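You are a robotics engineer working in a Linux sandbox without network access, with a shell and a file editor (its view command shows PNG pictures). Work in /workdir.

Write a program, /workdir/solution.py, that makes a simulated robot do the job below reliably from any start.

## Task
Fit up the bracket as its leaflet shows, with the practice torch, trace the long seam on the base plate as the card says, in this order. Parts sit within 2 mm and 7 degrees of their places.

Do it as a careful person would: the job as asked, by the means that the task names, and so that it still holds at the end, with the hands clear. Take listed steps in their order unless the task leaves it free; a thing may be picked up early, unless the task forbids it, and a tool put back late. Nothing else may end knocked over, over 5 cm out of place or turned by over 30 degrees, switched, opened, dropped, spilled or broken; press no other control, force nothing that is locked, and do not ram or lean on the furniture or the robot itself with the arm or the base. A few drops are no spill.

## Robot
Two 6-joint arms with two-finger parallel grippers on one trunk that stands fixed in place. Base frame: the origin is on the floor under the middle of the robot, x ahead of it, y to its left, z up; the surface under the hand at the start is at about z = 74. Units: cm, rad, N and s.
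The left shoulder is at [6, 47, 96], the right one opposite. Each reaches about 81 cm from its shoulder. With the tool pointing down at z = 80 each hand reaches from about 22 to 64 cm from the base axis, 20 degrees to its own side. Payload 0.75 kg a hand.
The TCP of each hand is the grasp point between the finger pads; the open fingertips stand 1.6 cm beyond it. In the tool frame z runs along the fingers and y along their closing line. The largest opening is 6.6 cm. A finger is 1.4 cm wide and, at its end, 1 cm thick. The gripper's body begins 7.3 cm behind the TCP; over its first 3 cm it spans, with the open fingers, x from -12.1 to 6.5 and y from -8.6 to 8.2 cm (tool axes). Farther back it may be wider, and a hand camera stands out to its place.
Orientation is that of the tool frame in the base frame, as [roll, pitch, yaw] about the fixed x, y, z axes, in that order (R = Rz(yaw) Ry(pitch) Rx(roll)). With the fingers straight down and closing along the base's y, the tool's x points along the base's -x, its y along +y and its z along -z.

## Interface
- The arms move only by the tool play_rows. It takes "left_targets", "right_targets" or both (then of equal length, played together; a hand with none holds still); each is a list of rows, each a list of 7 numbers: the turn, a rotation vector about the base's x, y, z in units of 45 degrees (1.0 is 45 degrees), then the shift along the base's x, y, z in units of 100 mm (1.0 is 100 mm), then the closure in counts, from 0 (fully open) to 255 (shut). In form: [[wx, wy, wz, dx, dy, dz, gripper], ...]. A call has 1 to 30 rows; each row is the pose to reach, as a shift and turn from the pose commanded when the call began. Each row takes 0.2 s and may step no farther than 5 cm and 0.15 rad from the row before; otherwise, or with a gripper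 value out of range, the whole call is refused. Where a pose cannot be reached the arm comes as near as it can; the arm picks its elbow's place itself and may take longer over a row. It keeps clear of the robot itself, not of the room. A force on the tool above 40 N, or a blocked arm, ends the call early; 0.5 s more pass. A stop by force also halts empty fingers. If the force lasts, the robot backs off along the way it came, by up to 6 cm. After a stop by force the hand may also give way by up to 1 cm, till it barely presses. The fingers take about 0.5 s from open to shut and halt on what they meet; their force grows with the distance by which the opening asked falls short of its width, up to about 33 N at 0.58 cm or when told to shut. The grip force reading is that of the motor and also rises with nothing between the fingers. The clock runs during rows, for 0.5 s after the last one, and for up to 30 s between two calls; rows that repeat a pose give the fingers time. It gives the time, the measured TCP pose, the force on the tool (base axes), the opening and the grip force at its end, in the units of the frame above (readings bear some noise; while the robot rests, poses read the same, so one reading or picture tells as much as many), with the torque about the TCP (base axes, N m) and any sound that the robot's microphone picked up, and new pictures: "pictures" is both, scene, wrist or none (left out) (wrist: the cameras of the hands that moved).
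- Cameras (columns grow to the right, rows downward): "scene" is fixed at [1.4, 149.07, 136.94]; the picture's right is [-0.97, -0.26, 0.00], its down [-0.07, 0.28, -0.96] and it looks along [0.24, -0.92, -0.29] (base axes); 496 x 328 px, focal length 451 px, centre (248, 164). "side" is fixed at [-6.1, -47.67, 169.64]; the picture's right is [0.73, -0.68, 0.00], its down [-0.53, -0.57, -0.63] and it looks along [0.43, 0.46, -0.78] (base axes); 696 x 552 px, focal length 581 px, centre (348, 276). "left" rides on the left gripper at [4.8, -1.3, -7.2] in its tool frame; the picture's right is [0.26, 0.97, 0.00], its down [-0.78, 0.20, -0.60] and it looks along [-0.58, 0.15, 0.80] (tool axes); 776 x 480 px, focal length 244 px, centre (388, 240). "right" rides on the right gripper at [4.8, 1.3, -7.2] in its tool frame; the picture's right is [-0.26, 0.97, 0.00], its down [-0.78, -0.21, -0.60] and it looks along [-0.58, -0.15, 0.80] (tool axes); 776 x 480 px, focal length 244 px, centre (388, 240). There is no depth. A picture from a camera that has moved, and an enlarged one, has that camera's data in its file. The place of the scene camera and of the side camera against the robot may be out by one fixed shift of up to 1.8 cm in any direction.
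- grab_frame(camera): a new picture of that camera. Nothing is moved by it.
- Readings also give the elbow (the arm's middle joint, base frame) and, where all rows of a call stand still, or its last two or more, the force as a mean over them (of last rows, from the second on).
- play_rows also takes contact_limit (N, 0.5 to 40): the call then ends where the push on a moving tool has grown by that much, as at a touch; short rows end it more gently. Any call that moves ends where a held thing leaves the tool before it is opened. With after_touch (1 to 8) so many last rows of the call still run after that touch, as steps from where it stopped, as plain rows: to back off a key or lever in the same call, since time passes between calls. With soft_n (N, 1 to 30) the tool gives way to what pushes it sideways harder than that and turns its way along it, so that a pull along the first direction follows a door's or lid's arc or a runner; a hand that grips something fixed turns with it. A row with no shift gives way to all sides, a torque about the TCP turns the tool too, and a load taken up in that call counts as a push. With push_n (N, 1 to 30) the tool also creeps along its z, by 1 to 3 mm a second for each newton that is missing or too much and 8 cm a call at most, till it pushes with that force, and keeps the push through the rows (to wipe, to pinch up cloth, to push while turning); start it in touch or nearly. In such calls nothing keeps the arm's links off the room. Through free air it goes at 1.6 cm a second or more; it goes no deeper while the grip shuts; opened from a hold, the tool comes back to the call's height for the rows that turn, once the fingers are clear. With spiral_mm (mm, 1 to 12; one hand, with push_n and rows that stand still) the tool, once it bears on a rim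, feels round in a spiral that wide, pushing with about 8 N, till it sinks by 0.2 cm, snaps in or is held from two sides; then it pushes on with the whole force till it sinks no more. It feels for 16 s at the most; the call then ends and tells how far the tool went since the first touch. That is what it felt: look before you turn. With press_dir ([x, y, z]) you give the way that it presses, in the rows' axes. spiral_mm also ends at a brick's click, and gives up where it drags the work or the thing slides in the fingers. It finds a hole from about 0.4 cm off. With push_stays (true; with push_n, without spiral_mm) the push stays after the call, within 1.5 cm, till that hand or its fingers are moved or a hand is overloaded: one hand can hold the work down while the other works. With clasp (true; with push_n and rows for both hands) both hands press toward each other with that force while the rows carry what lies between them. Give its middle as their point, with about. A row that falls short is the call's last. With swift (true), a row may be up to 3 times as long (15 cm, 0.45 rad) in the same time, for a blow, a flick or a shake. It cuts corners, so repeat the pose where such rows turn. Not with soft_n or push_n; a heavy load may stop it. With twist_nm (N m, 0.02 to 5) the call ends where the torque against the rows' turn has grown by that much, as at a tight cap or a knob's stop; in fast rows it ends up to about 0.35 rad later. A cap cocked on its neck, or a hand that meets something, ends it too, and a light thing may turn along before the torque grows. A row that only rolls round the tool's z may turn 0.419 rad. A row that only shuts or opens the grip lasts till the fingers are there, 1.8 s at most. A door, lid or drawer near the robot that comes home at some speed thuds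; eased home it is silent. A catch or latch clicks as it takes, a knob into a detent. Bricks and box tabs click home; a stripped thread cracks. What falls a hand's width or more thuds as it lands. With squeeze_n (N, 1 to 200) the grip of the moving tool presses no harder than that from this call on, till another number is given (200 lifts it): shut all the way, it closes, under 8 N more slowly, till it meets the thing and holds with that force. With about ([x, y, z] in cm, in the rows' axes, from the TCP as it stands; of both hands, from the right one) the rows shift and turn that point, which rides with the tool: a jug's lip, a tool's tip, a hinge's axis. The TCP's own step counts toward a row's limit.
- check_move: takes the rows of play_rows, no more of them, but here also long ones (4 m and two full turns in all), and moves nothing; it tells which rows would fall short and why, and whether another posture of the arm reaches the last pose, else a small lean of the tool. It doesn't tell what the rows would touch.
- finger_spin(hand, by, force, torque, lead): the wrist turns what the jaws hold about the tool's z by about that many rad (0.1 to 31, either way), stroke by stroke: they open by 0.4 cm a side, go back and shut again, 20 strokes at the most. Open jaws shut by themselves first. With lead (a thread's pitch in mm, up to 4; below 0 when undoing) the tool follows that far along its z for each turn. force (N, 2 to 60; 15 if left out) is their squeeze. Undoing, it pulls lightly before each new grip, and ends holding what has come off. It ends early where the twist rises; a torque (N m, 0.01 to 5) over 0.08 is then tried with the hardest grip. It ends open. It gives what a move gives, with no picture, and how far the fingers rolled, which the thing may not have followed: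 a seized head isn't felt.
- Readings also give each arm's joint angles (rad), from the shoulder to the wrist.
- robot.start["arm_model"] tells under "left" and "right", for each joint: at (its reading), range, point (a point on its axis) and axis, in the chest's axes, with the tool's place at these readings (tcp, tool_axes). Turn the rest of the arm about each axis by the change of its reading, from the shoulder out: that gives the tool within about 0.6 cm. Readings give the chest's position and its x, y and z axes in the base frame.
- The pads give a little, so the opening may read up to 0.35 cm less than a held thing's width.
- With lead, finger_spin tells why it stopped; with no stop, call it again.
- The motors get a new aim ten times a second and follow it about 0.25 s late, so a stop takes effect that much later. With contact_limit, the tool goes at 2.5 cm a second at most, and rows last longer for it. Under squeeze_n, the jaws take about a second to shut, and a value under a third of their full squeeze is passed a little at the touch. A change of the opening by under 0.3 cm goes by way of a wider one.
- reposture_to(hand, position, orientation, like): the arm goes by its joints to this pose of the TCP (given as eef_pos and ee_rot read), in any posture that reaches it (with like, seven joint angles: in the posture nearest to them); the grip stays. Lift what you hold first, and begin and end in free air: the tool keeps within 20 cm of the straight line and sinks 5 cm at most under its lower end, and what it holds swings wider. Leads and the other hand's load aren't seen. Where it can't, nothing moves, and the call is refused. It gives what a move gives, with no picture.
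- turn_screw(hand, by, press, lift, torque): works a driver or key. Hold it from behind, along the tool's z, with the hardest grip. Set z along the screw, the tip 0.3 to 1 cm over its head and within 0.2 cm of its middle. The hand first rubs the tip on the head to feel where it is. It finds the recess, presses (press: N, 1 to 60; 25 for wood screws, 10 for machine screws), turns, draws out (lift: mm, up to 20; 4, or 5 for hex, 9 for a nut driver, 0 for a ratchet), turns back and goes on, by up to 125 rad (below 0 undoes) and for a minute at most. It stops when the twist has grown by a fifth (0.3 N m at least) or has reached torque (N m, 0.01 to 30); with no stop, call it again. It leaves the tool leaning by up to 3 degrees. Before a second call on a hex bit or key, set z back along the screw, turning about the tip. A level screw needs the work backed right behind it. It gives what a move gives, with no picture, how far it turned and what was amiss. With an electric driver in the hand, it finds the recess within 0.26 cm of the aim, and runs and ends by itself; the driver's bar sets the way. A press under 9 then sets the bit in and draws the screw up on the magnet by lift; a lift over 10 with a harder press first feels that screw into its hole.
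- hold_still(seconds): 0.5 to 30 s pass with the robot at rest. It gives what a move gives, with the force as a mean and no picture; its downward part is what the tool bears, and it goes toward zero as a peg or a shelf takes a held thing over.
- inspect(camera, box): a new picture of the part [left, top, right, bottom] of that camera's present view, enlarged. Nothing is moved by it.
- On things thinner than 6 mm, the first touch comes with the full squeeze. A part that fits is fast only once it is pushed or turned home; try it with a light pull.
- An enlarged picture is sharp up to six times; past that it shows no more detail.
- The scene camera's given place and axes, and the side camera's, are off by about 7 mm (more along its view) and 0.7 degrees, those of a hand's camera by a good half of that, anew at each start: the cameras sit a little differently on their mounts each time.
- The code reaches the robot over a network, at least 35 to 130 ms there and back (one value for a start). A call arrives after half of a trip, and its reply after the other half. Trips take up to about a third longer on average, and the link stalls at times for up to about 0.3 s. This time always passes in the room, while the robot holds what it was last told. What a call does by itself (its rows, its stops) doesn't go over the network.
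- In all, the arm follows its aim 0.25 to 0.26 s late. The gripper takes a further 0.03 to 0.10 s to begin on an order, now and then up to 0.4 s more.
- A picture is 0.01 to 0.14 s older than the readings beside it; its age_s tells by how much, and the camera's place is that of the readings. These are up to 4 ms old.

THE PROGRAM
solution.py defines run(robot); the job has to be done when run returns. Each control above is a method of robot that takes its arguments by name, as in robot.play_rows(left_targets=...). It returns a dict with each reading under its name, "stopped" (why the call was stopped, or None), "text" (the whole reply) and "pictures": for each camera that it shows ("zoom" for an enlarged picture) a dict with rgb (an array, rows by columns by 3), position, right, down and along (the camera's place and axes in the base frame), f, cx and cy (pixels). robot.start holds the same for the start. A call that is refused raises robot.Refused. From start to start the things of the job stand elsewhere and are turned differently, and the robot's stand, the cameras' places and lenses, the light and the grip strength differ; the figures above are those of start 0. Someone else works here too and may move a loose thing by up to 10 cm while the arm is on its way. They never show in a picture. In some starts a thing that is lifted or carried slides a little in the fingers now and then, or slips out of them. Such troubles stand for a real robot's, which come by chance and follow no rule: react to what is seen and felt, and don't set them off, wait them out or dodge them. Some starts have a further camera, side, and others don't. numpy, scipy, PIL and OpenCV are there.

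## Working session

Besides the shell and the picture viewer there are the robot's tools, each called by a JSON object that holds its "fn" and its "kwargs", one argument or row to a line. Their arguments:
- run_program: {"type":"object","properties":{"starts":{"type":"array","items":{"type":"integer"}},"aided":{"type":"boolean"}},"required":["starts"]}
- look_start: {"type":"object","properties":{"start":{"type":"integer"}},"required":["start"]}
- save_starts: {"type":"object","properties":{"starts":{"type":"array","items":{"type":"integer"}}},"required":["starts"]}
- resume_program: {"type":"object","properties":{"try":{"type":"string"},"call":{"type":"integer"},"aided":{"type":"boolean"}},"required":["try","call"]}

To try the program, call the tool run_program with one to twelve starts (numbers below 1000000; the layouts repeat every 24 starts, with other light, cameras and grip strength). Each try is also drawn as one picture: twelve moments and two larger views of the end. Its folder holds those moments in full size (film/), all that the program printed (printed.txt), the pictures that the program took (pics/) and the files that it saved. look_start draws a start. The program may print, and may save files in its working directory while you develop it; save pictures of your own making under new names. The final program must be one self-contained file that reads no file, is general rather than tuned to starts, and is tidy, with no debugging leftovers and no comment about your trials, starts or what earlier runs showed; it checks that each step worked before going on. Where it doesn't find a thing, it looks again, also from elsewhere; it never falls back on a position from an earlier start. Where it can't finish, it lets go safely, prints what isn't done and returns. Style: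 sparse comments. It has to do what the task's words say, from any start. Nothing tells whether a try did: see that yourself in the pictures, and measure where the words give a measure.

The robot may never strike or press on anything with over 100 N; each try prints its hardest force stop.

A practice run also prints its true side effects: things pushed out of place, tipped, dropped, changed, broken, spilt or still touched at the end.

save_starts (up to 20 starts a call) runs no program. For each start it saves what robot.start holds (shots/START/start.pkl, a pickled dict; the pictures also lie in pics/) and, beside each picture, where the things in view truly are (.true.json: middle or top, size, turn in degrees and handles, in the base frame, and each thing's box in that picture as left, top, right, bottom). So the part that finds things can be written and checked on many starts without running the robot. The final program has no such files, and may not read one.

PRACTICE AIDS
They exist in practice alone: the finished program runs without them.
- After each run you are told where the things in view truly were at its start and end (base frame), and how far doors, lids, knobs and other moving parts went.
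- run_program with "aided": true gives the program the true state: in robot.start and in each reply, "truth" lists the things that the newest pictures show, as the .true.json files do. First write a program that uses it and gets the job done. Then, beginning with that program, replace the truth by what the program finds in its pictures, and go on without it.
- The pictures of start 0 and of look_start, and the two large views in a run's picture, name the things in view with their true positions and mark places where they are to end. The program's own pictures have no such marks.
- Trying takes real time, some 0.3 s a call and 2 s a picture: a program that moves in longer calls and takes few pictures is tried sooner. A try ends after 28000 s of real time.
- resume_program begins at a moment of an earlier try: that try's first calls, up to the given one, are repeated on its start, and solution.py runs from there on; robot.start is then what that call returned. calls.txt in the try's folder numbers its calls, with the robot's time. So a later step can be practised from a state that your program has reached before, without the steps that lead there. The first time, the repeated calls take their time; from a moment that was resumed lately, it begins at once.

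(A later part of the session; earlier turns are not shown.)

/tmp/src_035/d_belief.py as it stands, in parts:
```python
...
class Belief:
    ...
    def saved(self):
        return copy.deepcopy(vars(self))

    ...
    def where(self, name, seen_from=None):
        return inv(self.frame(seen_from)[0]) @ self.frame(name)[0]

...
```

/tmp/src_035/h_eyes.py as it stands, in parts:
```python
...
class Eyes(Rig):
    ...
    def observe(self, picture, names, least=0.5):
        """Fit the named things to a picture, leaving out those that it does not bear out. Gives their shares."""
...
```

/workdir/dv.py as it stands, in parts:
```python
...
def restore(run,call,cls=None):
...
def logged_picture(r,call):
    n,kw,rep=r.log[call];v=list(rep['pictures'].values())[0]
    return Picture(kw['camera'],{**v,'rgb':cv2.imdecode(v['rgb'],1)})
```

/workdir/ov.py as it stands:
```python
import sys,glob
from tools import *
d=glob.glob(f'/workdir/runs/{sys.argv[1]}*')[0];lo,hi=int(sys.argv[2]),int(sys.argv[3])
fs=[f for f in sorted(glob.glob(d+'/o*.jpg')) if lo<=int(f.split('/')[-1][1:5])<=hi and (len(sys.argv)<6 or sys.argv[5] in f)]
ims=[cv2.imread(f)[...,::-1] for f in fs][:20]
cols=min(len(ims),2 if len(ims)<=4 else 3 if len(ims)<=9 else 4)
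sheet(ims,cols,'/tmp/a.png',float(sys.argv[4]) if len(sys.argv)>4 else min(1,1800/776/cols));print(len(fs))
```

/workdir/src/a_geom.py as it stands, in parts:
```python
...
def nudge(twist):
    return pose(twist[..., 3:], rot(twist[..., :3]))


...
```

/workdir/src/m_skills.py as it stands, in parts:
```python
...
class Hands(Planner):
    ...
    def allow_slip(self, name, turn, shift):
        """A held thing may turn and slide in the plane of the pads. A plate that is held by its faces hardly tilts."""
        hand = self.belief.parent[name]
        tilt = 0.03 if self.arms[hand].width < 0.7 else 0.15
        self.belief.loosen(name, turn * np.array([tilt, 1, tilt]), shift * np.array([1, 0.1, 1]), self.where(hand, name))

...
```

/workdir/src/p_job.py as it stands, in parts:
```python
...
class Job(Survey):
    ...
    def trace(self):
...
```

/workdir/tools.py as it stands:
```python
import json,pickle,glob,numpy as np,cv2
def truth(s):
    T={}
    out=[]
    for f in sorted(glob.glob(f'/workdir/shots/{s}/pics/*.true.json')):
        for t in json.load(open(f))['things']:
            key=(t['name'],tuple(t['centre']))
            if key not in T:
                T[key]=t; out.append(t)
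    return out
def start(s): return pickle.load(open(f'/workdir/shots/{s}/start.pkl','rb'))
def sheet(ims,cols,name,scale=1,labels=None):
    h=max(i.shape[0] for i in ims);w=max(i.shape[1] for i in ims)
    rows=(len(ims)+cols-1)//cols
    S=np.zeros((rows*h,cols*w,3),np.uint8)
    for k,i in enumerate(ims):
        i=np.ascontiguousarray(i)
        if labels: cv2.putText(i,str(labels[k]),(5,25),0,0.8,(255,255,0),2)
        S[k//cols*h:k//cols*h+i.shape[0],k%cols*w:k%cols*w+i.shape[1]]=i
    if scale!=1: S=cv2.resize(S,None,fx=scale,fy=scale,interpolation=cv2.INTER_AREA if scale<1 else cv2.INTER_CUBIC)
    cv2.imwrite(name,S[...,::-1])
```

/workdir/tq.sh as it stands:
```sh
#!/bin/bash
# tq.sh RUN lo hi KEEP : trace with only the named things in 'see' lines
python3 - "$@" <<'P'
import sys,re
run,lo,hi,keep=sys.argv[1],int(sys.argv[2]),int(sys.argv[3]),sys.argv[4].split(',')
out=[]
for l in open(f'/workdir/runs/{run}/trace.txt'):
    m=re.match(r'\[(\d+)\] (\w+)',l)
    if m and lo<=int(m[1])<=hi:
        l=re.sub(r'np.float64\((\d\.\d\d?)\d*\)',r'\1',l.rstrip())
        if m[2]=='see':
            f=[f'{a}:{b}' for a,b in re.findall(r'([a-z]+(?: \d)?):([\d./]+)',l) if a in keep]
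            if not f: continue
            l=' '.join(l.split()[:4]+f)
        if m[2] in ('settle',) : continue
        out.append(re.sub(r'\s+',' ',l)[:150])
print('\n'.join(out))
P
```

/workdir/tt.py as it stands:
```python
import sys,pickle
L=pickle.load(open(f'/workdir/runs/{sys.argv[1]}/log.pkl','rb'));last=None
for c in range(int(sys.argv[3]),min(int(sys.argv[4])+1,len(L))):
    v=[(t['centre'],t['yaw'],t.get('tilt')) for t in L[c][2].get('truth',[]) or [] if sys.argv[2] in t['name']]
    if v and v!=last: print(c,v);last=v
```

```bash
cd /workdir; ./tq.sh 039_start115 355 410 web,base; python3 tt.py 039_start115 web 355 410
```

```text
[355] SOUND heard: snap
[355] slide right miss [0. 0.03 0.07] F[1. 1.1 8.2]
[355] sink 8 0.26 [1. 1.1 8.2]
[357] see right x1.7 base:0.90/0.08
[357] see left x3.4 base:0.84/0.06
[357] down [-0.09 0.02 0.18] 0.19833902693860261 [1. 1.1 8.2]
[359] grip right 3.3 -> 3.28 F[ 0.3 0.1 -0.9]
[360] slide right miss [ 0.07 -0.03 -0.04] F[ 4.5 2.6 -0.5]
[362] see left x3.4 base:0.85/0.02
[362] see right x2.2 base:0.88/0.03
[362] seated [-0.01 0.02 -0. -0.07 -0.07 0.15]
[362] STEP web
[362] plan web 1.5 pick right w0.5 c1.4 z[-0.5 0. -0.87] p[1.31 0. 5.17] (1.7s)
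[363] grip right 2.1 -> 2.07 F[-0.8 -0.8 -0.5]
[365] travel left [ 33.56 40.02 110.05] tilt 20 q[-0.25 -0.45 1.9 0. 1.35 0. ]
[367] travel right [29.42 -3.26 83.25] tilt 30 q[0.93 0.47 1.8 0.67 0.55 2.02]
[368] see right x1.4 web:0.79/0.10
[369] slide right miss [-0.07 0.09 0.18] F[ 1.2 -0.4 -1.3]
[370] see right x1.4 web:0.80/0.03
[371] slide right miss [ 0.11 -0.24 -0.27] F[-1.4 -1.3 -0.9]
[373] grip right 0.0 -> 0.52 F[-0.6 -1.2 -0.4]
[374] slide right miss [ 0.08 0.01 -0.05] F[ 0.6 0.3 -3.3]
[375] see right x1.0 web:0.85/0.28
[376] hunt web ['web'] [0.9] [ 0.5 -0.01 -0.87]
[376] plan web 0.1 finish right w0.5 cinf z[-0.5 -0.01 -0.87] p[1.25 0.05 5.55]
[378] travel right [ 52.85 -15.14 85.91] tilt 30 q[0.42 0.74 1.19 0.58 1.07 1.76]
[380] watch left dist 21
[381] see right x1.0 web:0.87/0.07 base:0.92/0.02
[383] see right x1.0 web:0.89/0.09 base:0.91/0.00
[383] see left x1.7 web:0.50/0.06 base:0.87/0.05
[384] slide right miss [-0.12 0. 0.18] F[ 0.9 0.3 -1.8]
[385] slide right miss [-0.14 -0.13 -0.17] F[-1.3 -1. -4.9]
[387] see right x1.1 web:0.90/0.05 base:0.87/0.01
[387] see left x1.7 web:0.67/0.16 base:0.86/0.02
[391] over [0.08 0.01 0.3 ]
[393] slide right miss [ 0.12 -0. 0.19] F[ 1.9 1.1 -2.1]
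[393] sink 0 0.38 [ 1.9 1.1 -2.1]
[394] slide right miss [-0.01 -0.04 0.11] F[ 2.4 -0.1 -0.6]
[394] sink 0 0.14 [ 2.4 -0.1 -0.6]
[395] slide right miss [0.08 0.1 0.25] F[-4. -1.5 -1.7]
[395] sink 0 0.05 [-4. -1.5 -1.7]
[397] see right x1.1 web:0.89/0.05 base:0.91/0.01
[397] see left x1.7 web:0.42/0.04 base:0.84/0.04
[397] hunt web ['web'] None [ 0.52 -0.01 -0.85] (6.3s)
[397] hunted web {'right': 0.88, 'left': 0.41} None
[397] down [-0.07 0.12 0.06] 0.08294099911460578 [-4. -1.5 -1.7]
[399] grip right 2.1 -> 2.1 F[-2.5 -1.9 -0.3]
[400] slide right miss [ 0.16 -0.02 0.13] F[2.2 0.3 0.4]
[402] see left x1.7 web:0.51/0.19 base:0.85/0.02
[402] see right x1.4 web:0.83/0.05 base:0.91/0.05
[404] see left x2.0 web:0.45/0.00 base:0.86/0.00
[404] see right x1.7 web:0.75/0.02 base:0.82/0.02
[404] hunt web ['web'] [0.55 0.81] [-0. -0. 1.]
[404] hunt web ['web'] None [-0. -0. 1.] (1.4s)
[404] seated [ 0. -0. -0. -0.26 0.11 0.07]
[404] STEP gusset
[404] plan gusset 4.9 pick left w0.5 c1.1 z[-0. 0. -1.] p[1.05 0. 4.45] (3.8s)
[405] grip left 2.1 -> 2.07 F[-0.4 2.2 -0.3]
[408] travel left [49.74 16.8 83.76] tilt 2 q[-0.59 0.77 1.13 -0.01 1.25 2.4 ]
[410] slide left miss [0.03 0.02 0.21] F[ 3.3 -2.6 0.8]
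355 [([30.0, 0.3, 77.3], -90.0, 0)]
373 [([29.9, 0.4, 77.3], -90.0, 1)]
374 [([30.0, 0.4, 80.3], -90.0, 1)]
377 [([46.3, -8.5, 88.3], -91.0, 2)]
378 [([53.2, -13.5, 83.5], -90.0, 0)]
384 [([53.1, -13.6, 82.3], -90.0, 2)]
385 [([53.1, -13.7, 81.4], -90.0, 2)]
388 [([53.5, -13.6, 81.7], -90.0, 2)]
389 [([53.4, -13.7, 81.6], -90.0, 1)]
390 [([53.3, -13.6, 81.6], -90.0, 2)]
391 [([53.4, -13.7, 81.6], -90.0, 1)]
392 [([53.3, -13.7, 81.2], -90.0, 1)]
393 [([53.4, -13.7, 81.1], -90.0, 1)]
394 [([53.3, -13.7, 80.8], -90.0, 1)]
395 [([53.4, -13.6, 80.8], -90.0, 2)]
398 [([53.4, -13.5, 80.7], -90.0, 2)]
399 [([53.4, -13.4, 80.7], -90.0, 0)]
```

```bash
cd /workdir; cat src/e_vision.py | sed -n 1,200p
```

```text
# ---------------------------------------------------------------- pictures

def ramp(x, lo, hi):
    return np.clip((x - lo) / (hi - lo), 0, 1)


def tint_of(rgb, tint):
    """How much each pixel looks like that paint, from 0 to 1."""
    r, g, b = np.moveaxis(np.log(rgb + 4.0), -1, 0)
    if tint == RED:
        return ramp(r - 2 * g + b, 0.2, 0.6) * ramp(r - g, 0.25, 0.5) * ramp(r, 3.2, 3.6)
    if tint == BLUE:
        return ramp(b - r, 0.05, 0.45) * ramp(b - g, 0.04, 0.16)
    if tint == TEAL:
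        return ramp(g - r, 0.05, 0.45) * ramp(b - g, 0.25, 0.12)
    if tint == COPPER:
        return ramp(r - g, 0.38, 0.6) * ramp(g - b, 0.2, 0.4)
    if tint == YELLOW:
        return ramp(g - b, 0.65, 1.1) * ramp(r - g, 0.5, 0.35)
    if tint == STEEL:
        return ramp(r - b, 0.48, 0.36) * ramp(r - b, -0.3, -0.2) * ramp(r - g, -0.2, -0.1)
    if tint == BLACK:
        return ramp(g, 4.7, 4.3) * ramp(abs(r - b), 0.4, 0.25)
    return ramp(r - b, 0.48, 0.34) * ramp(r - b, -0.05, 0.05) * ramp(g, 4.1, 4.5)


class Picture:
    def __init__(self, camera, data):
        self.camera, self.rgb, self.f = camera, data['rgb'], data['f']
        self.centre = np.array([data['cx'], data['cy']]) - 0.5
        self.size = np.array(self.rgb.shape[1::-1])
        axes = np.array([data['right'], data['down'], data['along']], float).T
        self.given = pose(data['position'], Rotation.from_matrix(axes).as_matrix())
        self.blurs = {}

    def blurred(self, scale):
        if scale not in self.blurs:
            self.blurs[scale] = cv2.GaussianBlur(self.rgb.astype('f4'), (0, 0), 0.6 * scale)
        return self.blurs[scale]

    def pixels(self, points):
        return points[..., :2] / np.maximum(points[..., 2:], 1e-3) * self.f + self.centre

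    def rays(self, pixels):
        return np.concatenate([(pixels - self.centre) / self.f, np.ones(np.shape(pixels)[:-1] + (1,))], -1)

    def shows(self, points, border=3):
        uv = self.pixels(points)
        return (points[..., 2] > 2) & ((uv > border) & (uv < self.size - border)).all(-1)


def hidden(points, shape, T, margin):
    """Which points (camera axes) lie behind the shape at T, grown by the margin."""
    back = inv(T)
    eye, ends = back[:3, 3], apply(back, points)
    result = np.zeros(len(points), bool)
    for planes in shape.planes:
        start = planes[:, :3] @ eye + planes[:, 3] - margin
        slope = (ends - eye) @ planes[:, :3].T
        t = -start / np.where(abs(slope) < 1e-9, 1e-9, slope)
        enter = np.where(slope < 0, t, 0).max(1)
        result |= np.maximum(enter, 0) < np.where(slope >= 0, t, 1).min(1).clip(max=1)
    return result


def edges_in_view(picture, shape, T, blockers, most=350):
    marks = shape.marks
    view = unit(inv(T)[:3, 3] - marks[:, :3])
    a, b = (marks[:, 6:9] * view).sum(1), (marks[:, 9:12] * view).sum(1)
    rim = (a > 0) != (b > 0)
    keep = np.where(marks[:, 12] > 0, rim, np.maximum(a, b) > 0.1) & picture.shows(apply(T, marks[:, :3]))
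    marks = np.c_[marks, rim][keep]
    length = norm(picture.pixels(apply(T, marks[:, :3] + marks[:, 3:6] * shape.pitch))
                  - picture.pixels(apply(T, marks[:, :3])), axis=1)
    spacing = max(3, length.sum() / most)
    marks = marks[np.diff(np.cumsum(np.r_[spacing / 2, length]) // spacing) > 0]
    for blocker in [(shape, T, -0.015)] + blockers:
        marks = marks[~hidden(apply(T, marks[:, :3]), *blocker)]
    return marks


def project_edges(picture, marks, T):
    """Pixels of edge points, the edges' outward normals, their depths, and how a twist moves them along those."""
    points = apply(T, marks[:, :3])
    uv = picture.pixels(points)
    along = unit(picture.pixels(points + 0.01 * marks[:, 3:6] @ T[:3, :3].T) - uv)
    across = along[:, ::-1] * [1, -1]
    pull = np.c_[across, -(across * points[:, :2]).sum(1) / points[:, 2]] * picture.f / points[:, 2:] @ T[:3, :3]
    side = np.where((pull * (marks[:, 6:9] + marks[:, 9:12])).sum(1) < 0, -1, 1)[:, None]
    return uv, across * side, points[:, 2], np.hstack([np.cross(marks[:, :3], pull), pull]) * side


def edge_peaks(picture, marks, uv, across, scale, reach):
    """How edge-like the picture is at steps across each edge, and the peaks' exact offsets."""
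    steps = np.arange(-reach - 2, reach + 3)
    along = across[:, ::-1] * [1, -1]
    profile = 0
    for k in (-2, -1, 0, 1, 2):
        at = (uv + along * k * (0.4 + 0.6 * scale))[:, None] + steps[:, None] * scale * across[:, None]
        profile = profile + cv2.remap(picture.blurred(scale), at.astype('f4'), None, cv2.INTER_LINEAR,
                                      borderMode=cv2.BORDER_REPLICATE) / 5
    rise = profile[:, 2:] - profile[:, :-2]
    height = norm(rise, axis=-1)
    contrast = norm(rise / (profile[:, 1:-1] + 30), axis=-1)
    strength = contrast ** 2 / (contrast ** 2 + 0.06 ** 2)
    for tint in np.unique(marks[:, 14]):
        rows = (marks[:, 14] == tint) & (marks[:, 15] > 0)
        if tint and rows.any():
            paint = cv2.blur(tint_of(profile[rows], tint), (3, 1))
            paint = np.pad(paint, ((0, 0), (2, 2)), 'edge')
            drop = ramp(paint[:, :-6] - paint[:, 6:], 0, 0.6)
            strength[rows] *= 0.35 + 0.65 * drop if tint in (RED, TEAL, BLUE) else 0.7 + 0.3 * drop
    before, mid, after = height[:, :-2], height[:, 1:-1], height[:, 2:]
    peak = (mid >= before) & (mid > after)
    exact = (before - after) / np.minimum(2 * (before + after - 2 * mid), -1e-6)
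    return strength[:, 1:-1] * peak, (steps[2:-2] + exact * peak) * scale


def spread_of(peaks, width):
    radius = int(2.5 * width) + 1
    padded = np.pad(peaks, ((0, 0), (radius, radius)))
    return np.max([padded[:, radius + k:padded.shape[1] - radius + k] * np.exp(-0.5 * (k / width) ** 2)
                   for k in range(-radius, radius + 1)], 0)


def best_twist(peaks, slopes, mean, cov, rng, count=1200):
    """Annealed search, within the prior, for the twists that lay most edge points on edges."""
    values, vectors = np.linalg.eigh(cov)
    root = vectors * np.sqrt(values.clip(1e-14))
    values, vectors = np.linalg.eigh((slopes @ root).T @ (slopes @ root) / len(slopes))
    values, root = values[-12:].clip(1e-9), root @ vectors[:, -12:]
    gains, offset = (slopes @ root).astype('f4'), (slopes @ mean).astype('f4')
    reach, rows = peaks.shape[1] // 2, np.arange(len(peaks))
    crowd = rng.normal(size=(count * 3, len(values))) * 1.2
    for width in (4, 4, 3, 3, 2.2, 1.6, 1.2, 0.9):
        table = np.pad(spread_of(peaks, width), ((0, 0), (1, 1)), constant_values=0.1)
        table -= 0.6 * cv2.blur(table, (int(width) * 8 + 9, 1))
        at = np.rint(crowd.astype('f4') @ gains.T + offset).astype(int).clip(-reach - 1, reach + 1) + reach + 1
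        score = table[rows, at].mean(1) - 0.004 * (crowd ** 2).sum(1)
        elite = crowd[np.argsort(-score)[:40]]
        jitter = rng.normal(size=(count, len(values))) * np.minimum(0.4, 0.35 * width / np.sqrt(values))
        crowd = np.vstack([elite, elite[rng.integers(40, size=count)] + jitter])
    return mean + root @ elite[0]


def fit(belief, picture, shapes, blockers, rng):
    """Lay the shapes' edges on the picture. Gives the share of each that lies on edges, and the filter's update."""
    eye = picture.camera + ' camera'
    step = np.zeros(len(belief.P))
    window, update, shares = None, None, {}
    for _ in range(7):
        views = {name: belief.relative(name, eye, step) for name in shapes}
        screens = blockers(step)
        seen = {name: edges_in_view(picture, shapes[name], T, [b for n, b in screens if n != name])
                for name, (T, _) in views.items()}
        seen = {name: marks for name, marks in seen.items() if len(marks) >= 10}
        if not seen:
            return {}, None
        parts = [project_edges(picture, marks, views[name][0]) for name, marks in seen.items()]
        marks, H = np.vstack(list(seen.values())), np.vstack([views[name][1] for name in seen])
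        uv, across, depth = (np.concatenate([part[k] for part in parts]) for k in range(3))
        slopes = block_diag(*[part[3] for part in parts])
        counts = [len(m) for m in seen.values()]
        cov = H @ belief.P @ H.T
        if window is None:
            window = 3 * np.percentile(np.sqrt(((slopes @ cov) * slopes).sum(1)), 85) + 3
        scale = int(np.clip(np.ceil(window / 30), 1, 8))
        peaks, offsets = edge_peaks(picture, marks, uv, across, scale, int(min(window / scale, 45)) + 3)
        twist = np.zeros(len(H))
        if window > 5:
            mean = -H @ step
            if update is not None:
                near = slopes.T @ slopes / len(marks) * len(seen) / (window / 3) ** 2
                mean, cov = twist, np.linalg.solve(np.eye(len(H)) + cov @ near, cov)
            some = slice(None, None, len(marks) // 400 + 1)
            twist = best_twist(peaks[some], slopes[some] / scale, mean, (cov + cov.T) / 2, rng)
        noise = np.hypot(0.4 * scale, marks[:, 13] * picture.f / depth)
        independent = np.repeat([min(0.3, 20 / count) for count in counts], counts)
        rows = np.arange(len(marks))
        for slack in (2.5, 2, 1.5, 1.5):
            width = slack * np.maximum(noise, 0.7 * scale)
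            votes = peaks * np.exp(-0.5 * ((offsets - (slopes @ twist)[:, None]) / width[:, None]) ** 2)
            best = votes.argmax(1)
            weight = votes[rows, best] * independent / noise ** 2
            info = slopes.T @ (slopes * weight[:, None])
            total = belief.gain(H, info) @ (slopes.T @ (weight * offsets[rows, best]) + info @ H @ step)
            twist = H @ (total - step)
        step, update = total, (total, H, info)
        shares = {name: (v.mean(), len(v)) for name, v in zip(seen, np.split(votes.max(1), np.cumsum(counts)))}
        moved = abs(slopes @ twist).mean()
        if window <= 5 and moved < 0.3:
            break
        window = max(4 * scale, 0.25 * moved)
    return shares, update


def smoothed(image, width):
    return cv2.GaussianBlur(image.astype('f4'), (0, 0), width)
```

```bash
cd /workdir; cat > /tmp/sh.py <<'P'
import glob,re
for d in sorted(glob.glob('/workdir/runs/03[3459]*')):
    L=[l.rstrip() for l in open(d+'/trace.txt')]
    step=None;out=[]
    for i,l in enumerate(L):
        m=re.match(r'\[(\d+)\] (\w+)(.*)',l)
        if not m: continue
        if m[2]=='STEP': step=m[3].strip()
        if m[2]=='over' and step in('web','gusset','end'):
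            s=[]
            for k in L[max(0,i-8):i][::-1]:
                mm=re.match(r'\[(\d+)\] see (\w+) .*'+step+r':([\d.]+)',k)
                if mm and len(s)<2: s.append(mm[2][0]+mm[3])
            t=[]
            for k in L[i:i+22]:
                mm=re.match(r'\[(\d+)\] see (\w+) .*'+step+r':([\d.]+)',k)
                if mm and len(t)<2: t.append(mm[2][0]+mm[3])
                if 'down' in k: break
            out.append(f"{step[0]}{m[1]}:{s[0] if s else ''},{s[1] if len(s)>1 else ''}>{t[1] if len(t)>1 else ''}")
    print(d.split('/')[-1][:3]+d.split('start')[-1].rjust(4),' '.join(out))
P
python3 /tmp/sh.py
```

```text
033 100 w263:l0.67,r0.86>l0.63 w274:l0.69,r0.86>l0.74 g319:l0.68,r0.93>l0.76 e361:l0.74,r0.76>l0.89
033 102 w245:l0.71,r0.82>l0.88 g310:l0.74,r0.77>l0.76 g322:l0.75,r0.81>l0.76 e366:l0.72,r0.86>l0.78
033 103 w299:l0.80,r0.77>l0.84 g358:l0.74,r0.88>l0.73 e405:l0.73,r0.80>l0.82
033 104 w275:l0.60,r0.82>l0.91 g332:l0.79,r0.83>l0.81 e377:l0.71,r0.83>l0.87
033 105 w313:l0.72,r0.80>l0.79 g373:l0.64,r0.91>l0.67 e438:l0.65,r0.90>l0.78
033 106 w245:l0.64,r0.92>l0.67 g306:l0.74,r0.88>l0.79 e349:l0.67,r0.86>l0.76
033  20 w435:l0.67,r0.82>l0.66 g554:l0.70,r0.75>l0.76 e598:l0.76,r0.76>l0.86
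033  96 w366:l0.78,r0.82>l0.80 g427:l0.68,r0.91>l0.69 e472:l0.68,r0.86>l0.81
033  97 
033  98 w276:r0.74,l0.85>r0.71 g319:r0.73,l0.77>r0.77 e380:l0.74,r0.83>l0.82
034 101 w362:l0.79,r0.84>l0.87 g421:l0.67,r0.83>l0.70 e464:l0.67,r0.87>l0.78
034 105 w242:l0.72,r0.79>l0.63 w258:l0.70,r0.80>l0.74 w291:l0.51,r0.82>l0.40 g370:l0.59,r0.90>l0.68 e429:l0.67,r0.85>l0.80
034 107 w252:l0.68,r0.81>l0.74 g315:l0.72,r0.90>l0.73 e355:l0.69,r0.85>l0.77
034 108 w272:l0.68,r0.78>l0.74 g338:l0.69,r0.86>l0.70 e379:l0.65,r0.72>l0.81
034 109 w228:l0.67,r0.77>l0.81 g285:l0.64,r0.93>l0.73 g299:l0.65,r0.93>l0.68 e340:l0.72,r0.78>l0.71
034 110 w341:l0.73,r0.81>l0.82 g394:r0.19,l0.69>r0.69 g407:r0.64,l0.71>r0.66 g426:r0.60,l0.67>r0.62 g441:r0.59,l0.73>r0.60 g457:r0.59,l0.72>r0.64 g497:r0.60,l0.72>r0.62 g510:r0.51,l0.74>r0.62 g528:r0.59,l0.72>r0.55 g539:r0.55,l0.73>r0.57 g557:r0.68,l0.73>r0.65 g685:r0.77,l0.74>r0.77 e740:l0.69,r0.73>l0.88
034 111 w319:l0.71,r0.81>l0.77 g357:r0.73,l0.75>r0.85 e414:l0.77,r0.93>l0.90
034  97 w318:l0.72,r0.82>l0.71 g377:l0.75,r0.74>l0.70 e421:l0.73,r0.79>l0.87
034  99 w208:r0.75,l0.75>r0.79 g251:r0.73,l0.83>r0.77 e311:l0.73,r0.78>l0.81
035 110 w251:l0.77,r0.80>l0.74 g290:r0.70,l0.76>r0.69 e347:l0.64,r0.69>l0.86
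035 112 w278:l0.71,r0.83>l0.79 g336:l0.71,r0.83>l0.76 e376:l0.70,r0.79>l0.88
035 113 w255:r0.67,l0.76>r0.85 g317:l0.65,r0.89>l0.70 e361:l0.69,r0.89>l0.89
035 114 w196:r0.59,l0.86>r0.77 g237:r0.56,l0.87>r0.65 e323:r0.74,l0.77>r0.82
035 115 
035 117 w269:l0.75,r0.73>l0.73 g331:l0.66,r0.92>l0.71 e373:l0.72,r0.78>l0.70 e389:l0.71,r0.82>l0.82
035 118 w248:l0.63,r0.73>l0.60 w264:l0.59,r0.71>l0.60 w286:l0.85,r0.71>l0.82 g344:l0.73,r0.93>l0.62 e382:l0.69,r0.80>l0.84
035 119 w293:l0.77,r0.89>l0.79 g353:l0.70,r0.87>l0.78
035 120 w293:l0.71,r0.79>l0.83 g462:l0.70,r0.75>l0.69 e505:l0.68,r0.86>l0.70
035 121 w266:l0.73,r0.82>l0.79 g325:l0.66,r0.68>l0.76 e363:l0.73,r0.79>l0.79
039 114 w207:r0.73,l0.77>r0.75 g246:r0.60,l0.85>r0.69 e310:l0.76,r0.74>l0.84
039 115 w391:l0.67,r0.90>l0.42 g454:l0.58,r0.92>l0.63 g467:l0.58,r0.91>l0.62 g487:l0.68,r0.91>l0.74 g502:l0.66,r0.92>l0.65 e568:l0.71,r0.89>l0.86
039 116 w366:l0.75,r0.82>l0.80 g425:l0.67,r0.74>l0.73 e464:l0.73,r0.81>l0.86
039 119 w303:l0.71,r0.88>l0.81 g370:l0.76,r0.89>l0.62 e411:l0.76,r0.85>l0.88
```

```bash
cd /workdir; cat > /tmp/t1.py <<'P'
import sys;sys.path.insert(0,'/workdir')
import dv;from dv import *
dv.note=print
for c0,cs in ((382,(382,383)),(386,(386,387)),(396,(396,397))):
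    r=restore('039_start115',c0-1 if False else c0)
    pics=[logged_picture(r,c) for c in cs]
    print(c0,[p.camera for p in pics], r.where('web','base')[:3,3], r.where('web','right')[:3,3])
    before=r.belief.saved()
    r.allow_slip('web',0.12,0.4)
    b2=r.belief.saved()
    slides = nudge(r.rng.normal(size=(12, 6)) * [0, 0.4, 0, 0.8, 0, 0.8] * np.linspace(0, 1, 12)[:, None] ** 0.5)
    for s in slides@r.where('web','right'):
        r.belief.local['web']=s
        f=[r.observe(p,['web']).get('web',0) for p in pics[::-1]]
        print(np.array(f), r.where('web','base')[:3,3], r.where('web','right')[:3,3])
        r.belief.restore(b2)
P
python3 /tmp/t1.py; python3 tt.py 039_start115 base 385 400; python3 ov.py 039_start115 386 397 0.8
```

```text
382 ['right', 'left'] [-0.48  1.51  3.38] [-1.67 -0.01  5.43]
[0.73 0.84] [-0.62  1.55  3.64] [-1.46  0.02  5.35]
[0.72 0.84] [-0.54  1.55  3.68] [-1.56  0.02  5.22]
[0.72 0.84] [-0.54  1.55  3.69] [-1.56  0.02  5.22]
[0.72 0.83] [-0.56  1.55  3.7 ] [-1.51  0.02  5.22]
[0.72 0.84] [-0.53  1.55  3.68] [-1.57  0.02  5.23]
[0.72 0.84] [-0.63  1.55  3.64] [-1.44  0.02  5.36]
[0.54 0.83] [-1.78  1.57  3.63] [-0.48  0.01  5.94]
[0.73 0.85] [-0.62  1.55  3.61] [-1.5   0.01  5.4 ]
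[0.3  0.87] [-0.04  1.48  2.91] [-2.29 -0.04  5.62]
[0.72 0.83] [-0.56  1.56  3.71] [-1.5   0.03  5.2 ]
[0.22 0.87] [0.27 1.49 3.05] [-2.48 -0.03  5.35]
[0.26 0.85] [0.38 1.45 2.75] [-2.73 -0.07  5.55]
386 ['right', 'left'] [-0.39  1.5   3.24] [-1.81 -0.01  5.5 ]
[0.7  0.69] [-0.41  1.39  1.86] [-2.47 -0.1   6.7 ]
[0.7  0.69] [-0.41  1.39  1.85] [-2.48 -0.1   6.71]
[0.7  0.69] [-0.4   1.39  1.86] [-2.49 -0.1   6.69]
[0.71 0.69] [-0.48  1.39  1.85] [-2.42 -0.1   6.75]
[0.7  0.69] [-0.4   1.39  1.85] [-2.49 -0.11  6.71]
[0.71 0.69] [-0.44  1.39  1.85] [-2.46 -0.1   6.72]
[0.57 0.71] [-1.78  1.39  1.88] [-1.28 -0.11  7.36]
[0.7  0.67] [-0.46  1.38  1.78] [-2.48 -0.11  6.8 ]
[0.24 0.88] [-0.31  1.47  2.9 ] [-2.06 -0.03  5.76]
[0.27 0.89] [-0.59  1.51  3.24] [-1.64  0.    5.6 ]
[0.17 0.92] [0.02 1.48 3.04] [-2.27 -0.02  5.47]
[0.21 0.86] [0.33 1.44 2.77] [-2.68 -0.06  5.55]
396 ['right', 'left'] [-0.23  1.42  1.03] [-1.86 -0.    5.53]
[0.68 0.85] [-0.55  1.44  0.9 ] [-1.66  0.01  5.8 ]
[0.68 0.85] [-0.55  1.44  0.9 ] [-1.66  0.01  5.8 ]
[0.68 0.85] [-0.54  1.44  0.9 ] [-1.66  0.01  5.79]
[0.67 0.85] [-0.55  1.44  0.9 ] [-1.65  0.01  5.8 ]
[0.67 0.85] [-0.54  1.44  0.9 ] [-1.66  0.01  5.8 ]
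[0.68 0.85] [-0.55  1.44  0.9 ] [-1.65  0.01  5.8 ]
[0.68 0.85] [-0.55  1.44  0.89] [-1.65  0.01  5.81]
[0.68 0.85] [-0.55  1.44  0.89] [-1.66  0.01  5.81]
[0.52 0.54] [-0.54  1.41  0.15] [-2.05 -0.01  6.43]
[0.67 0.86] [-0.55  1.44  0.91] [-1.65  0.01  5.79]
[0.22 0.9 ] [0.02 1.38 0.79] [-2.2  -0.04  5.6 ]
[0.23 0.85] [0.53 1.34 0.48] [-2.79 -0.07  5.61]
385 [([51.6, -14.1, 77.1], -90.0, 0)]
4
```

View /tmp/a.png

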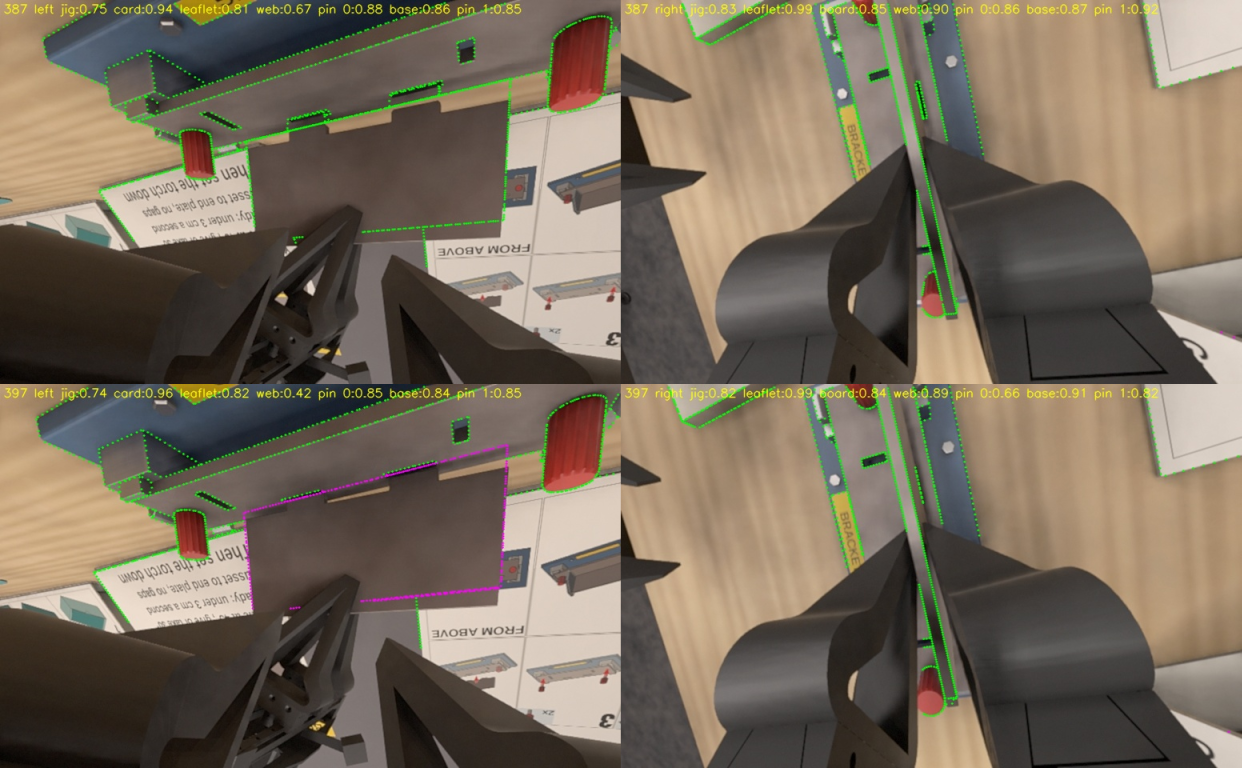

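```bash
cd /workdir; cat src/n_survey.py; grep -n "Seat\|SEATS\|LOOKALIKES" src/b_models.py; cat ed.py
```

```text
# ---------------------------------------------------------------- finding the things

PARTS = ('torch', 'base', 'web', 'end', 'gusset', 'pin 0', 'pin 1')
GRAIN = {'jig': 1.8, 'board': 2.2, 'rest': 1.3, 'leaflet': 3, 'card': 3, 'torch': 1.6, 'base': 1.3, 'web': 1.2,
         'gusset': 0.7, 'end': 0.8, 'pin': 0.7}
# Where each hand's camera goes, and the point that it looks at.
LOOKOUTS = [{'left': ([17, 12, 119], [44, -2, 74]), 'right': ([17, -20, 119], [43, -14, 74])},
            {'left': ([20, 26, 116], [46, 22, 74]), 'right': ([24, -8, 116], [48, 8, 74])},
            {'left': ([20, 4, 116], [60, -20, 78]), 'right': ([20, -36, 116], [52, -38, 78])},
            {'left': ([42, 34, 116], [52, 12, 74]), 'right': ([40, -44, 116], [48, -24, 74])},
            {'left': ([32, 10, 112], [58, 8, 74]), 'right': ([16, -24, 110], [34, -12, 74])}]


class Survey(Hands):
    def go_to_lookout(self, hand, eye, target):
        along = unit(np.subtract(target, eye))
        camera = pose(eye, tool_axes(along, np.cross(along, np.cross(EZ, along)))) @ spun(EX, rad(-27))
        if not self.held(hand) and self.arms[hand].width < MOST_OPEN - 0.5:
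            self.shape_hand(hand, MOST_OPEN)
        self.reach(hand, camera @ self.where(hand, hand + ' camera'))

    def relief(self):
        """The height of the table and of the known things on it, for each square cm."""
        heights = np.full((128, 256), TABLE)
        for name in self.things:
            if name not in SIGNS and self.belief.parent[name] not in HANDS:
                points = apply(self.where(name), SKINS[kind_of(name)])
                np.maximum.at(heights, tuple(points[:, :2].round().astype(int).T), points[:, 2])
        return heights

    def scatter(self, kind, low, high, step):
        """Random ways for a thing to lie with its middle over a box, clear of what is known; half of them lie on top of that."""
        loose, rng, corners = kind not in FIXTURES, self.rng, SHAPES[kind].corners
        rests, turn = (RESTS[kind], np.pi) if loose else (np.eye(4)[None], 1.0)
        size = norm(np.ptp(corners, axis=0))
        count = int(np.clip(np.prod(np.subtract(high, low)[:2]) * len(rests) * turn * size / step ** 3, 20000, 300000))
        steep = rng.choice([0, min(0.4, 3 / size), 0.7 if kind in PLATES else 0], (3000, 1), p=[0.55, 0.3, 0.15])
        turns = spun(EZ, rng.uniform(-turn, turn, 3000) - np.pi / 2) @ pose(R=rot(rng.normal(size=(3000, 3)) * steep * loose))
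        turns = turns @ rests[rng.integers(len(rests), size=3000)]
        turns[:, 2, 3] -= apply(turns, corners)[..., 2].min(1)
        places = shifted(turns[rng.integers(3000, size=count)], rng.uniform(low, high, (count, 3)))
        if loose:
            points = apply(places[::2], SKINS[kind][::len(SKINS[kind]) // 12])
            places[::2, 2, 3] += (self.relief()[tuple(points[..., :2].round().astype(int).T)].T - points[..., 2]).max(1)
        middles = apply(places, corners.mean(0))
        twins = [norm(middles - self.outline(name).mean(0), axis=1) > 1.7 for name in self.things if kind_of(name) == kind]
        return places[np.all([distances(middles, self.scenery(), 0, 0) > -0.5] + twins, 0)]

    def start_at(self, name, T, camera):
        """Believe a thing to be about where that camera seems to see it."""
        kind, eye, belief = kind_of(name), camera + ' camera', self.belief
        seen = inv(self.where(eye)) @ T
        belief.put(name, eye, seen, 0.08, GRAIN[kind] / 2.5)
        belief.loosen(name, 0, [0, 0, 2], pose(R=seen[:3, :3].T @ turn_onto(EZ, unit(seen[:3, 3]))))
        belief.attach(name, None)
        level = (adjoint(pose(-T[:3, 3])) @ belief.frame(name)[1])[[0, 1, 5]]
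        belief.measure(level, np.zeros(3), np.array([1e-3, 1e-3, 0.02] if kind in FIXTURES else [0.3, 0.3, 1]))

    def rests(self, name):
        """Whether a thing would lie still there, without cutting into anything."""
        if name in FIXTURES:
            return True
        points = apply(self.where(name), SKINS[kind_of(name)])
        gaps = distances(points, self.scenery(), 1)
        props = (points[gaps < 0.75] - apply(self.where(name), CENTRE_OF_MASS[kind_of(name)])) @ ring([0, 0, 0], EZ, 1, 12).T
        return gaps.min() > -0.45 and props.max(0, initial=-9).min() > -0.9 and distances(points, self.scenery(SIGNS), 1).min() < 0.6

    def adopt(self, name, options, pictures, parent=None, expected=False):
        """Keep the pose that the pictures bear out best: two of them, or one where the thing is expected.
        Gives the best share that any picture had."""
        before, best, most = self.belief.saved(), (0, None), None
        for T in options if pictures else []:
            if parent:
                self.belief.put(name, parent, T, 0.02, 0.1)
            else:
                self.start_at(name, T, pictures[0].camera)
            if parent and name in PLATES:
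                shares = self.check_lean(name, pictures)
            else:
                shares = [self.observe(picture, [name]).get(name) for picture in pictures]
            shares = sorted(filter(None, shares), reverse=True)
            note('trial', name, self.where(name)[:3, 3], self.where(name)[2, :3], np.array(shares), self.rests(name))
            most = max(shares[:1] + [most or 0]) if shares else most
            borne = shares[:1] >= [0.62] and (expected or shares[1:2] >= [0.5]) and (parent or self.rests(name))
            if borne and sum(shares) > best[0]:
                best = sum(shares), self.belief.saved()
            self.belief.restore(before)
        if best[0]:
            self.belief.restore(best[1])
            self.things.append(name)
            self.ground(name)
        return most

    def find(self, name, overviews, cameras):
        """Search the overviews for a thing, then close-ups of the likeliest spots."""
        kind, lift = kind_of(name), 0 if name in FIXTURES else 1.2
        step, low, high = GRAIN[kind], [22, -66], [92 if name in SIGNS else 72, 52]
        if name in self.last_seen:
            low, high = (np.clip(self.last_seen[name][:2] + way, low, high) for way in (-17, 17))
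        places = self.scatter(kind, [*low, TABLE], [*high, TABLE + lift], step)
        places, merits = search([self.clues(picture) for picture in overviews], kind, places, step, self.rng)
        note('search', name, [(T[:2, 3].round().tolist(), round(float(m), 2)) for T, m in zip(places, merits)][:5])
        middle = [SHAPES[kind].corners.mean(0)]
        for T in places[distinct(places, merits - max(0.16, 0.6 * merits[0]), middle, 3, 3)]:
            pictures, options = self.close_ups(cameras, apply(T, SHAPES[kind].corners), 3), [T]
            if lift and pictures:
                spot = np.r_[apply(T, CENTRE_OF_MASS[kind])[:2], TABLE + 1.4]
                near = self.scatter(kind, spot - [1.5, 1.5, 1.4], spot + [1.5, 1.5, 1.4], step / 2)
                options, fine = search([self.clues(picture) for picture in pictures], kind, near, step / 2, self.rng)
                note('fine', fine[:6])
                options = options[fine >= 0.8 * fine[0]][:4]
            share = self.adopt(name, options, pictures)
            if name in self.things:
                return
            if (share or 0) >= 0.62:
                self.hints.setdefault(name, apply(T, middle)[0])

    def height_in(self, name, seat):
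        """How high a part stands over its seat; infinite where it is not in it."""
        if self.belief.parent[name] in HANDS:
            return np.inf
        T = inv(seat.pose) @ self.where(name, seat.parent)
        turn = np.arccos(min(T[2, 2], 1)) if kind_of(name) == 'pin' else norm(rotvec(T[:3, :3]))
        if norm(T[:2, 3]) > 0.3 or turn > 0.3 or abs(T[2, 3]) > 1.6:
            return np.inf
        return max(apply(T, x * EX)[2] for x in shape_of(name).corners[:, 0])

    def homes(self, name):
        """Where a part was put, or else belongs or may have slipped into: each a parent and poses on it."""
        if name in self.placed:
            return [(self.placed[name].parent, self.placed[name].pose[None])]
        homes = [('board', ON_BOARD[name] @ HALF_TURNS[:{'base': 4, 'web': 1}.get(name, 2)])] if name in ON_BOARD else []
        twins = [thing for thing in self.things if kind_of(thing) == kind_of(name)]
        for seat in seats_of(name) if name in self.taken and name != 'torch' else []:
            if all(self.height_in(twin, seat) > 2 for twin in twins):
                homes.append((seat.parent, shifted(seat.pose, np.arange(0, seat.depth / 2, 0.4)[:, None] * EZ)))
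        return homes

    def missing_at_home(self, name, cameras):
        """Look for a part at its homes. Tells whether to search for it elsewhere."""
        expected, share = name in self.placed or name in ON_BOARD and name not in self.taken, None
        for parent, options in self.homes(name):
            if parent in self.things and name not in self.things:
                pictures = self.close_ups(cameras, apply(self.where(parent) @ options[0], shape_of(name).corners), 3)
                share = self.adopt(name, options, pictures, parent, expected)
        return name not in self.things and (share is not None or not expected)

    def look_round(self, doubted, insist):
        """From where the hands are: check the doubted things and search for the missing ones."""
        overviews = [self.picture(camera) for camera in self.lenses if camera != 'scene']
        for picture in overviews[1::-1]:
            if 'jig' not in self.things:
                self.find('jig', [picture], sorted(self.lenses, key=lambda camera: camera != picture.camera))
        sure = [name for name in self.things if name in FIXTURES]
        overviews = [picture for picture in overviews if max(self.observe(picture, sure).values(), default=0) >= 0.5]
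        cameras = [picture.camera for picture in overviews]
        shares = {}
        for name in set(doubted) - set(FIXTURES):
            self.belief.loosen(name, 0.01, 0.06)
        for name in sorted(doubted, key=lambda name: -len(shape_of(name).marks) * shape_of(name).pitch):
            if shares.get(name, 0) < 0.72:
                pictures = self.close_ups(cameras, self.outline(name), 4)
                for picture in pictures:
                    found = {thing: share for thing, share in self.take_in(picture).items() if thing == name or share >= 0.72}
                    shares.update({thing: max(share, shares.get(thing, 0)) for thing, share in found.items()})
                if name in shares and name in PLATES and self.belief.parent[name]:
                    shares[name] = max(self.check_lean(name, pictures), default=0)
            if name in shares:
                doubted.remove(name)
                if shares[name] < 0.55:
                    self.forget(name)
                else:
                    self.ground(name)
        wanted = [name for name in FIXTURES + PARTS if name not in self.things and cameras]
        for name in [name for name in wanted if name in FIXTURES]:
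            self.find(name, overviews, cameras)
        for name in [name for name in wanted if name in PARTS and (self.missing_at_home(name, cameras) or insist)]:
            if name not in self.things:
                self.find(name, overviews, cameras)

    def survey(self):
        """Look over the table, from one place after another, till each thing is found or seen to be still there."""
        doubted = [name for name in self.things if name != 'jig' and self.belief.parent[name] not in HANDS]
        lookouts = itertools.cycle(LOOKOUTS)
        for attempt in range(10):
            if attempt == 6:
                self.last_seen.clear()
            hints = [name for name in self.hints if name in PARTS and name not in self.things]
            if hints and attempt % 2 and (attempt > 4 or set(SIGNS) <= set(self.things)):
                points = self.hints.pop(hints[0]) + grid((-4, 0, 4), (-4, 0, 4), (1,))
                for hand in HANDS:
                    self.watch(hand, points, floor=TABLE + 8, stay=False)
            else:
                for hand, (eye, target) in next(lookouts).items():
                    self.go_to_lookout(hand, eye, target)
            self.look_round(doubted, attempt > 3)
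            missing = [name for name in FIXTURES + PARTS if name not in self.things]
            note('missing', missing, doubted)
            if not (missing + doubted if attempt < 4 else set(missing) & {'jig', *PARTS}):
                return
        raise Trouble('not found: ' + ', '.join(missing))
133:Seat = namedtuple('Seat', 'parent pose depth away')
134:SEATS = {'base': Seat('jig', pose([0, 0, BLOCK_TOP + 0.3]), 0.8, np.zeros(3)),
135:         'web': Seat('base', pose([-0.4, 1.6, 0.3]), 0.6, np.zeros(3)),
136:         'gusset': Seat('base', pose([-5.8, -0.65, 0.3], ACROSS), 0.6, -EY),
137:         'end': Seat('base', pose([7.14, 0, 0.3], ACROSS), 0.6, EX)}
138:PIN_SEATS = [Seat('base', pose([x, 0, 0.3]), 2.0, np.zeros(3)) for x in PIN_HOLES]
147:    return PIN_SEATS if kind_of(name) == 'pin' else [SEATS[name]]
def sub(p,*pairs):
    p=p if '/' in p else __import__('glob').glob('/workdir/src/'+p+'_*.py')[0]
    s=open(p).read()
    for a,b in pairs:
        assert a in s,(p,a)
        s=s.replace(a,b)
    open(p,'w').write(s)
def between_marks(p,a,b,new):
    p=p if '/' in p else __import__('glob').glob('/workdir/src/'+p+'_*.py')[0]
    s=open(p).read();i=s.index(a);j=s.index(b,i) if b else len(s)
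    open(p,'w').write(s[:i]+new+s[j:])
```

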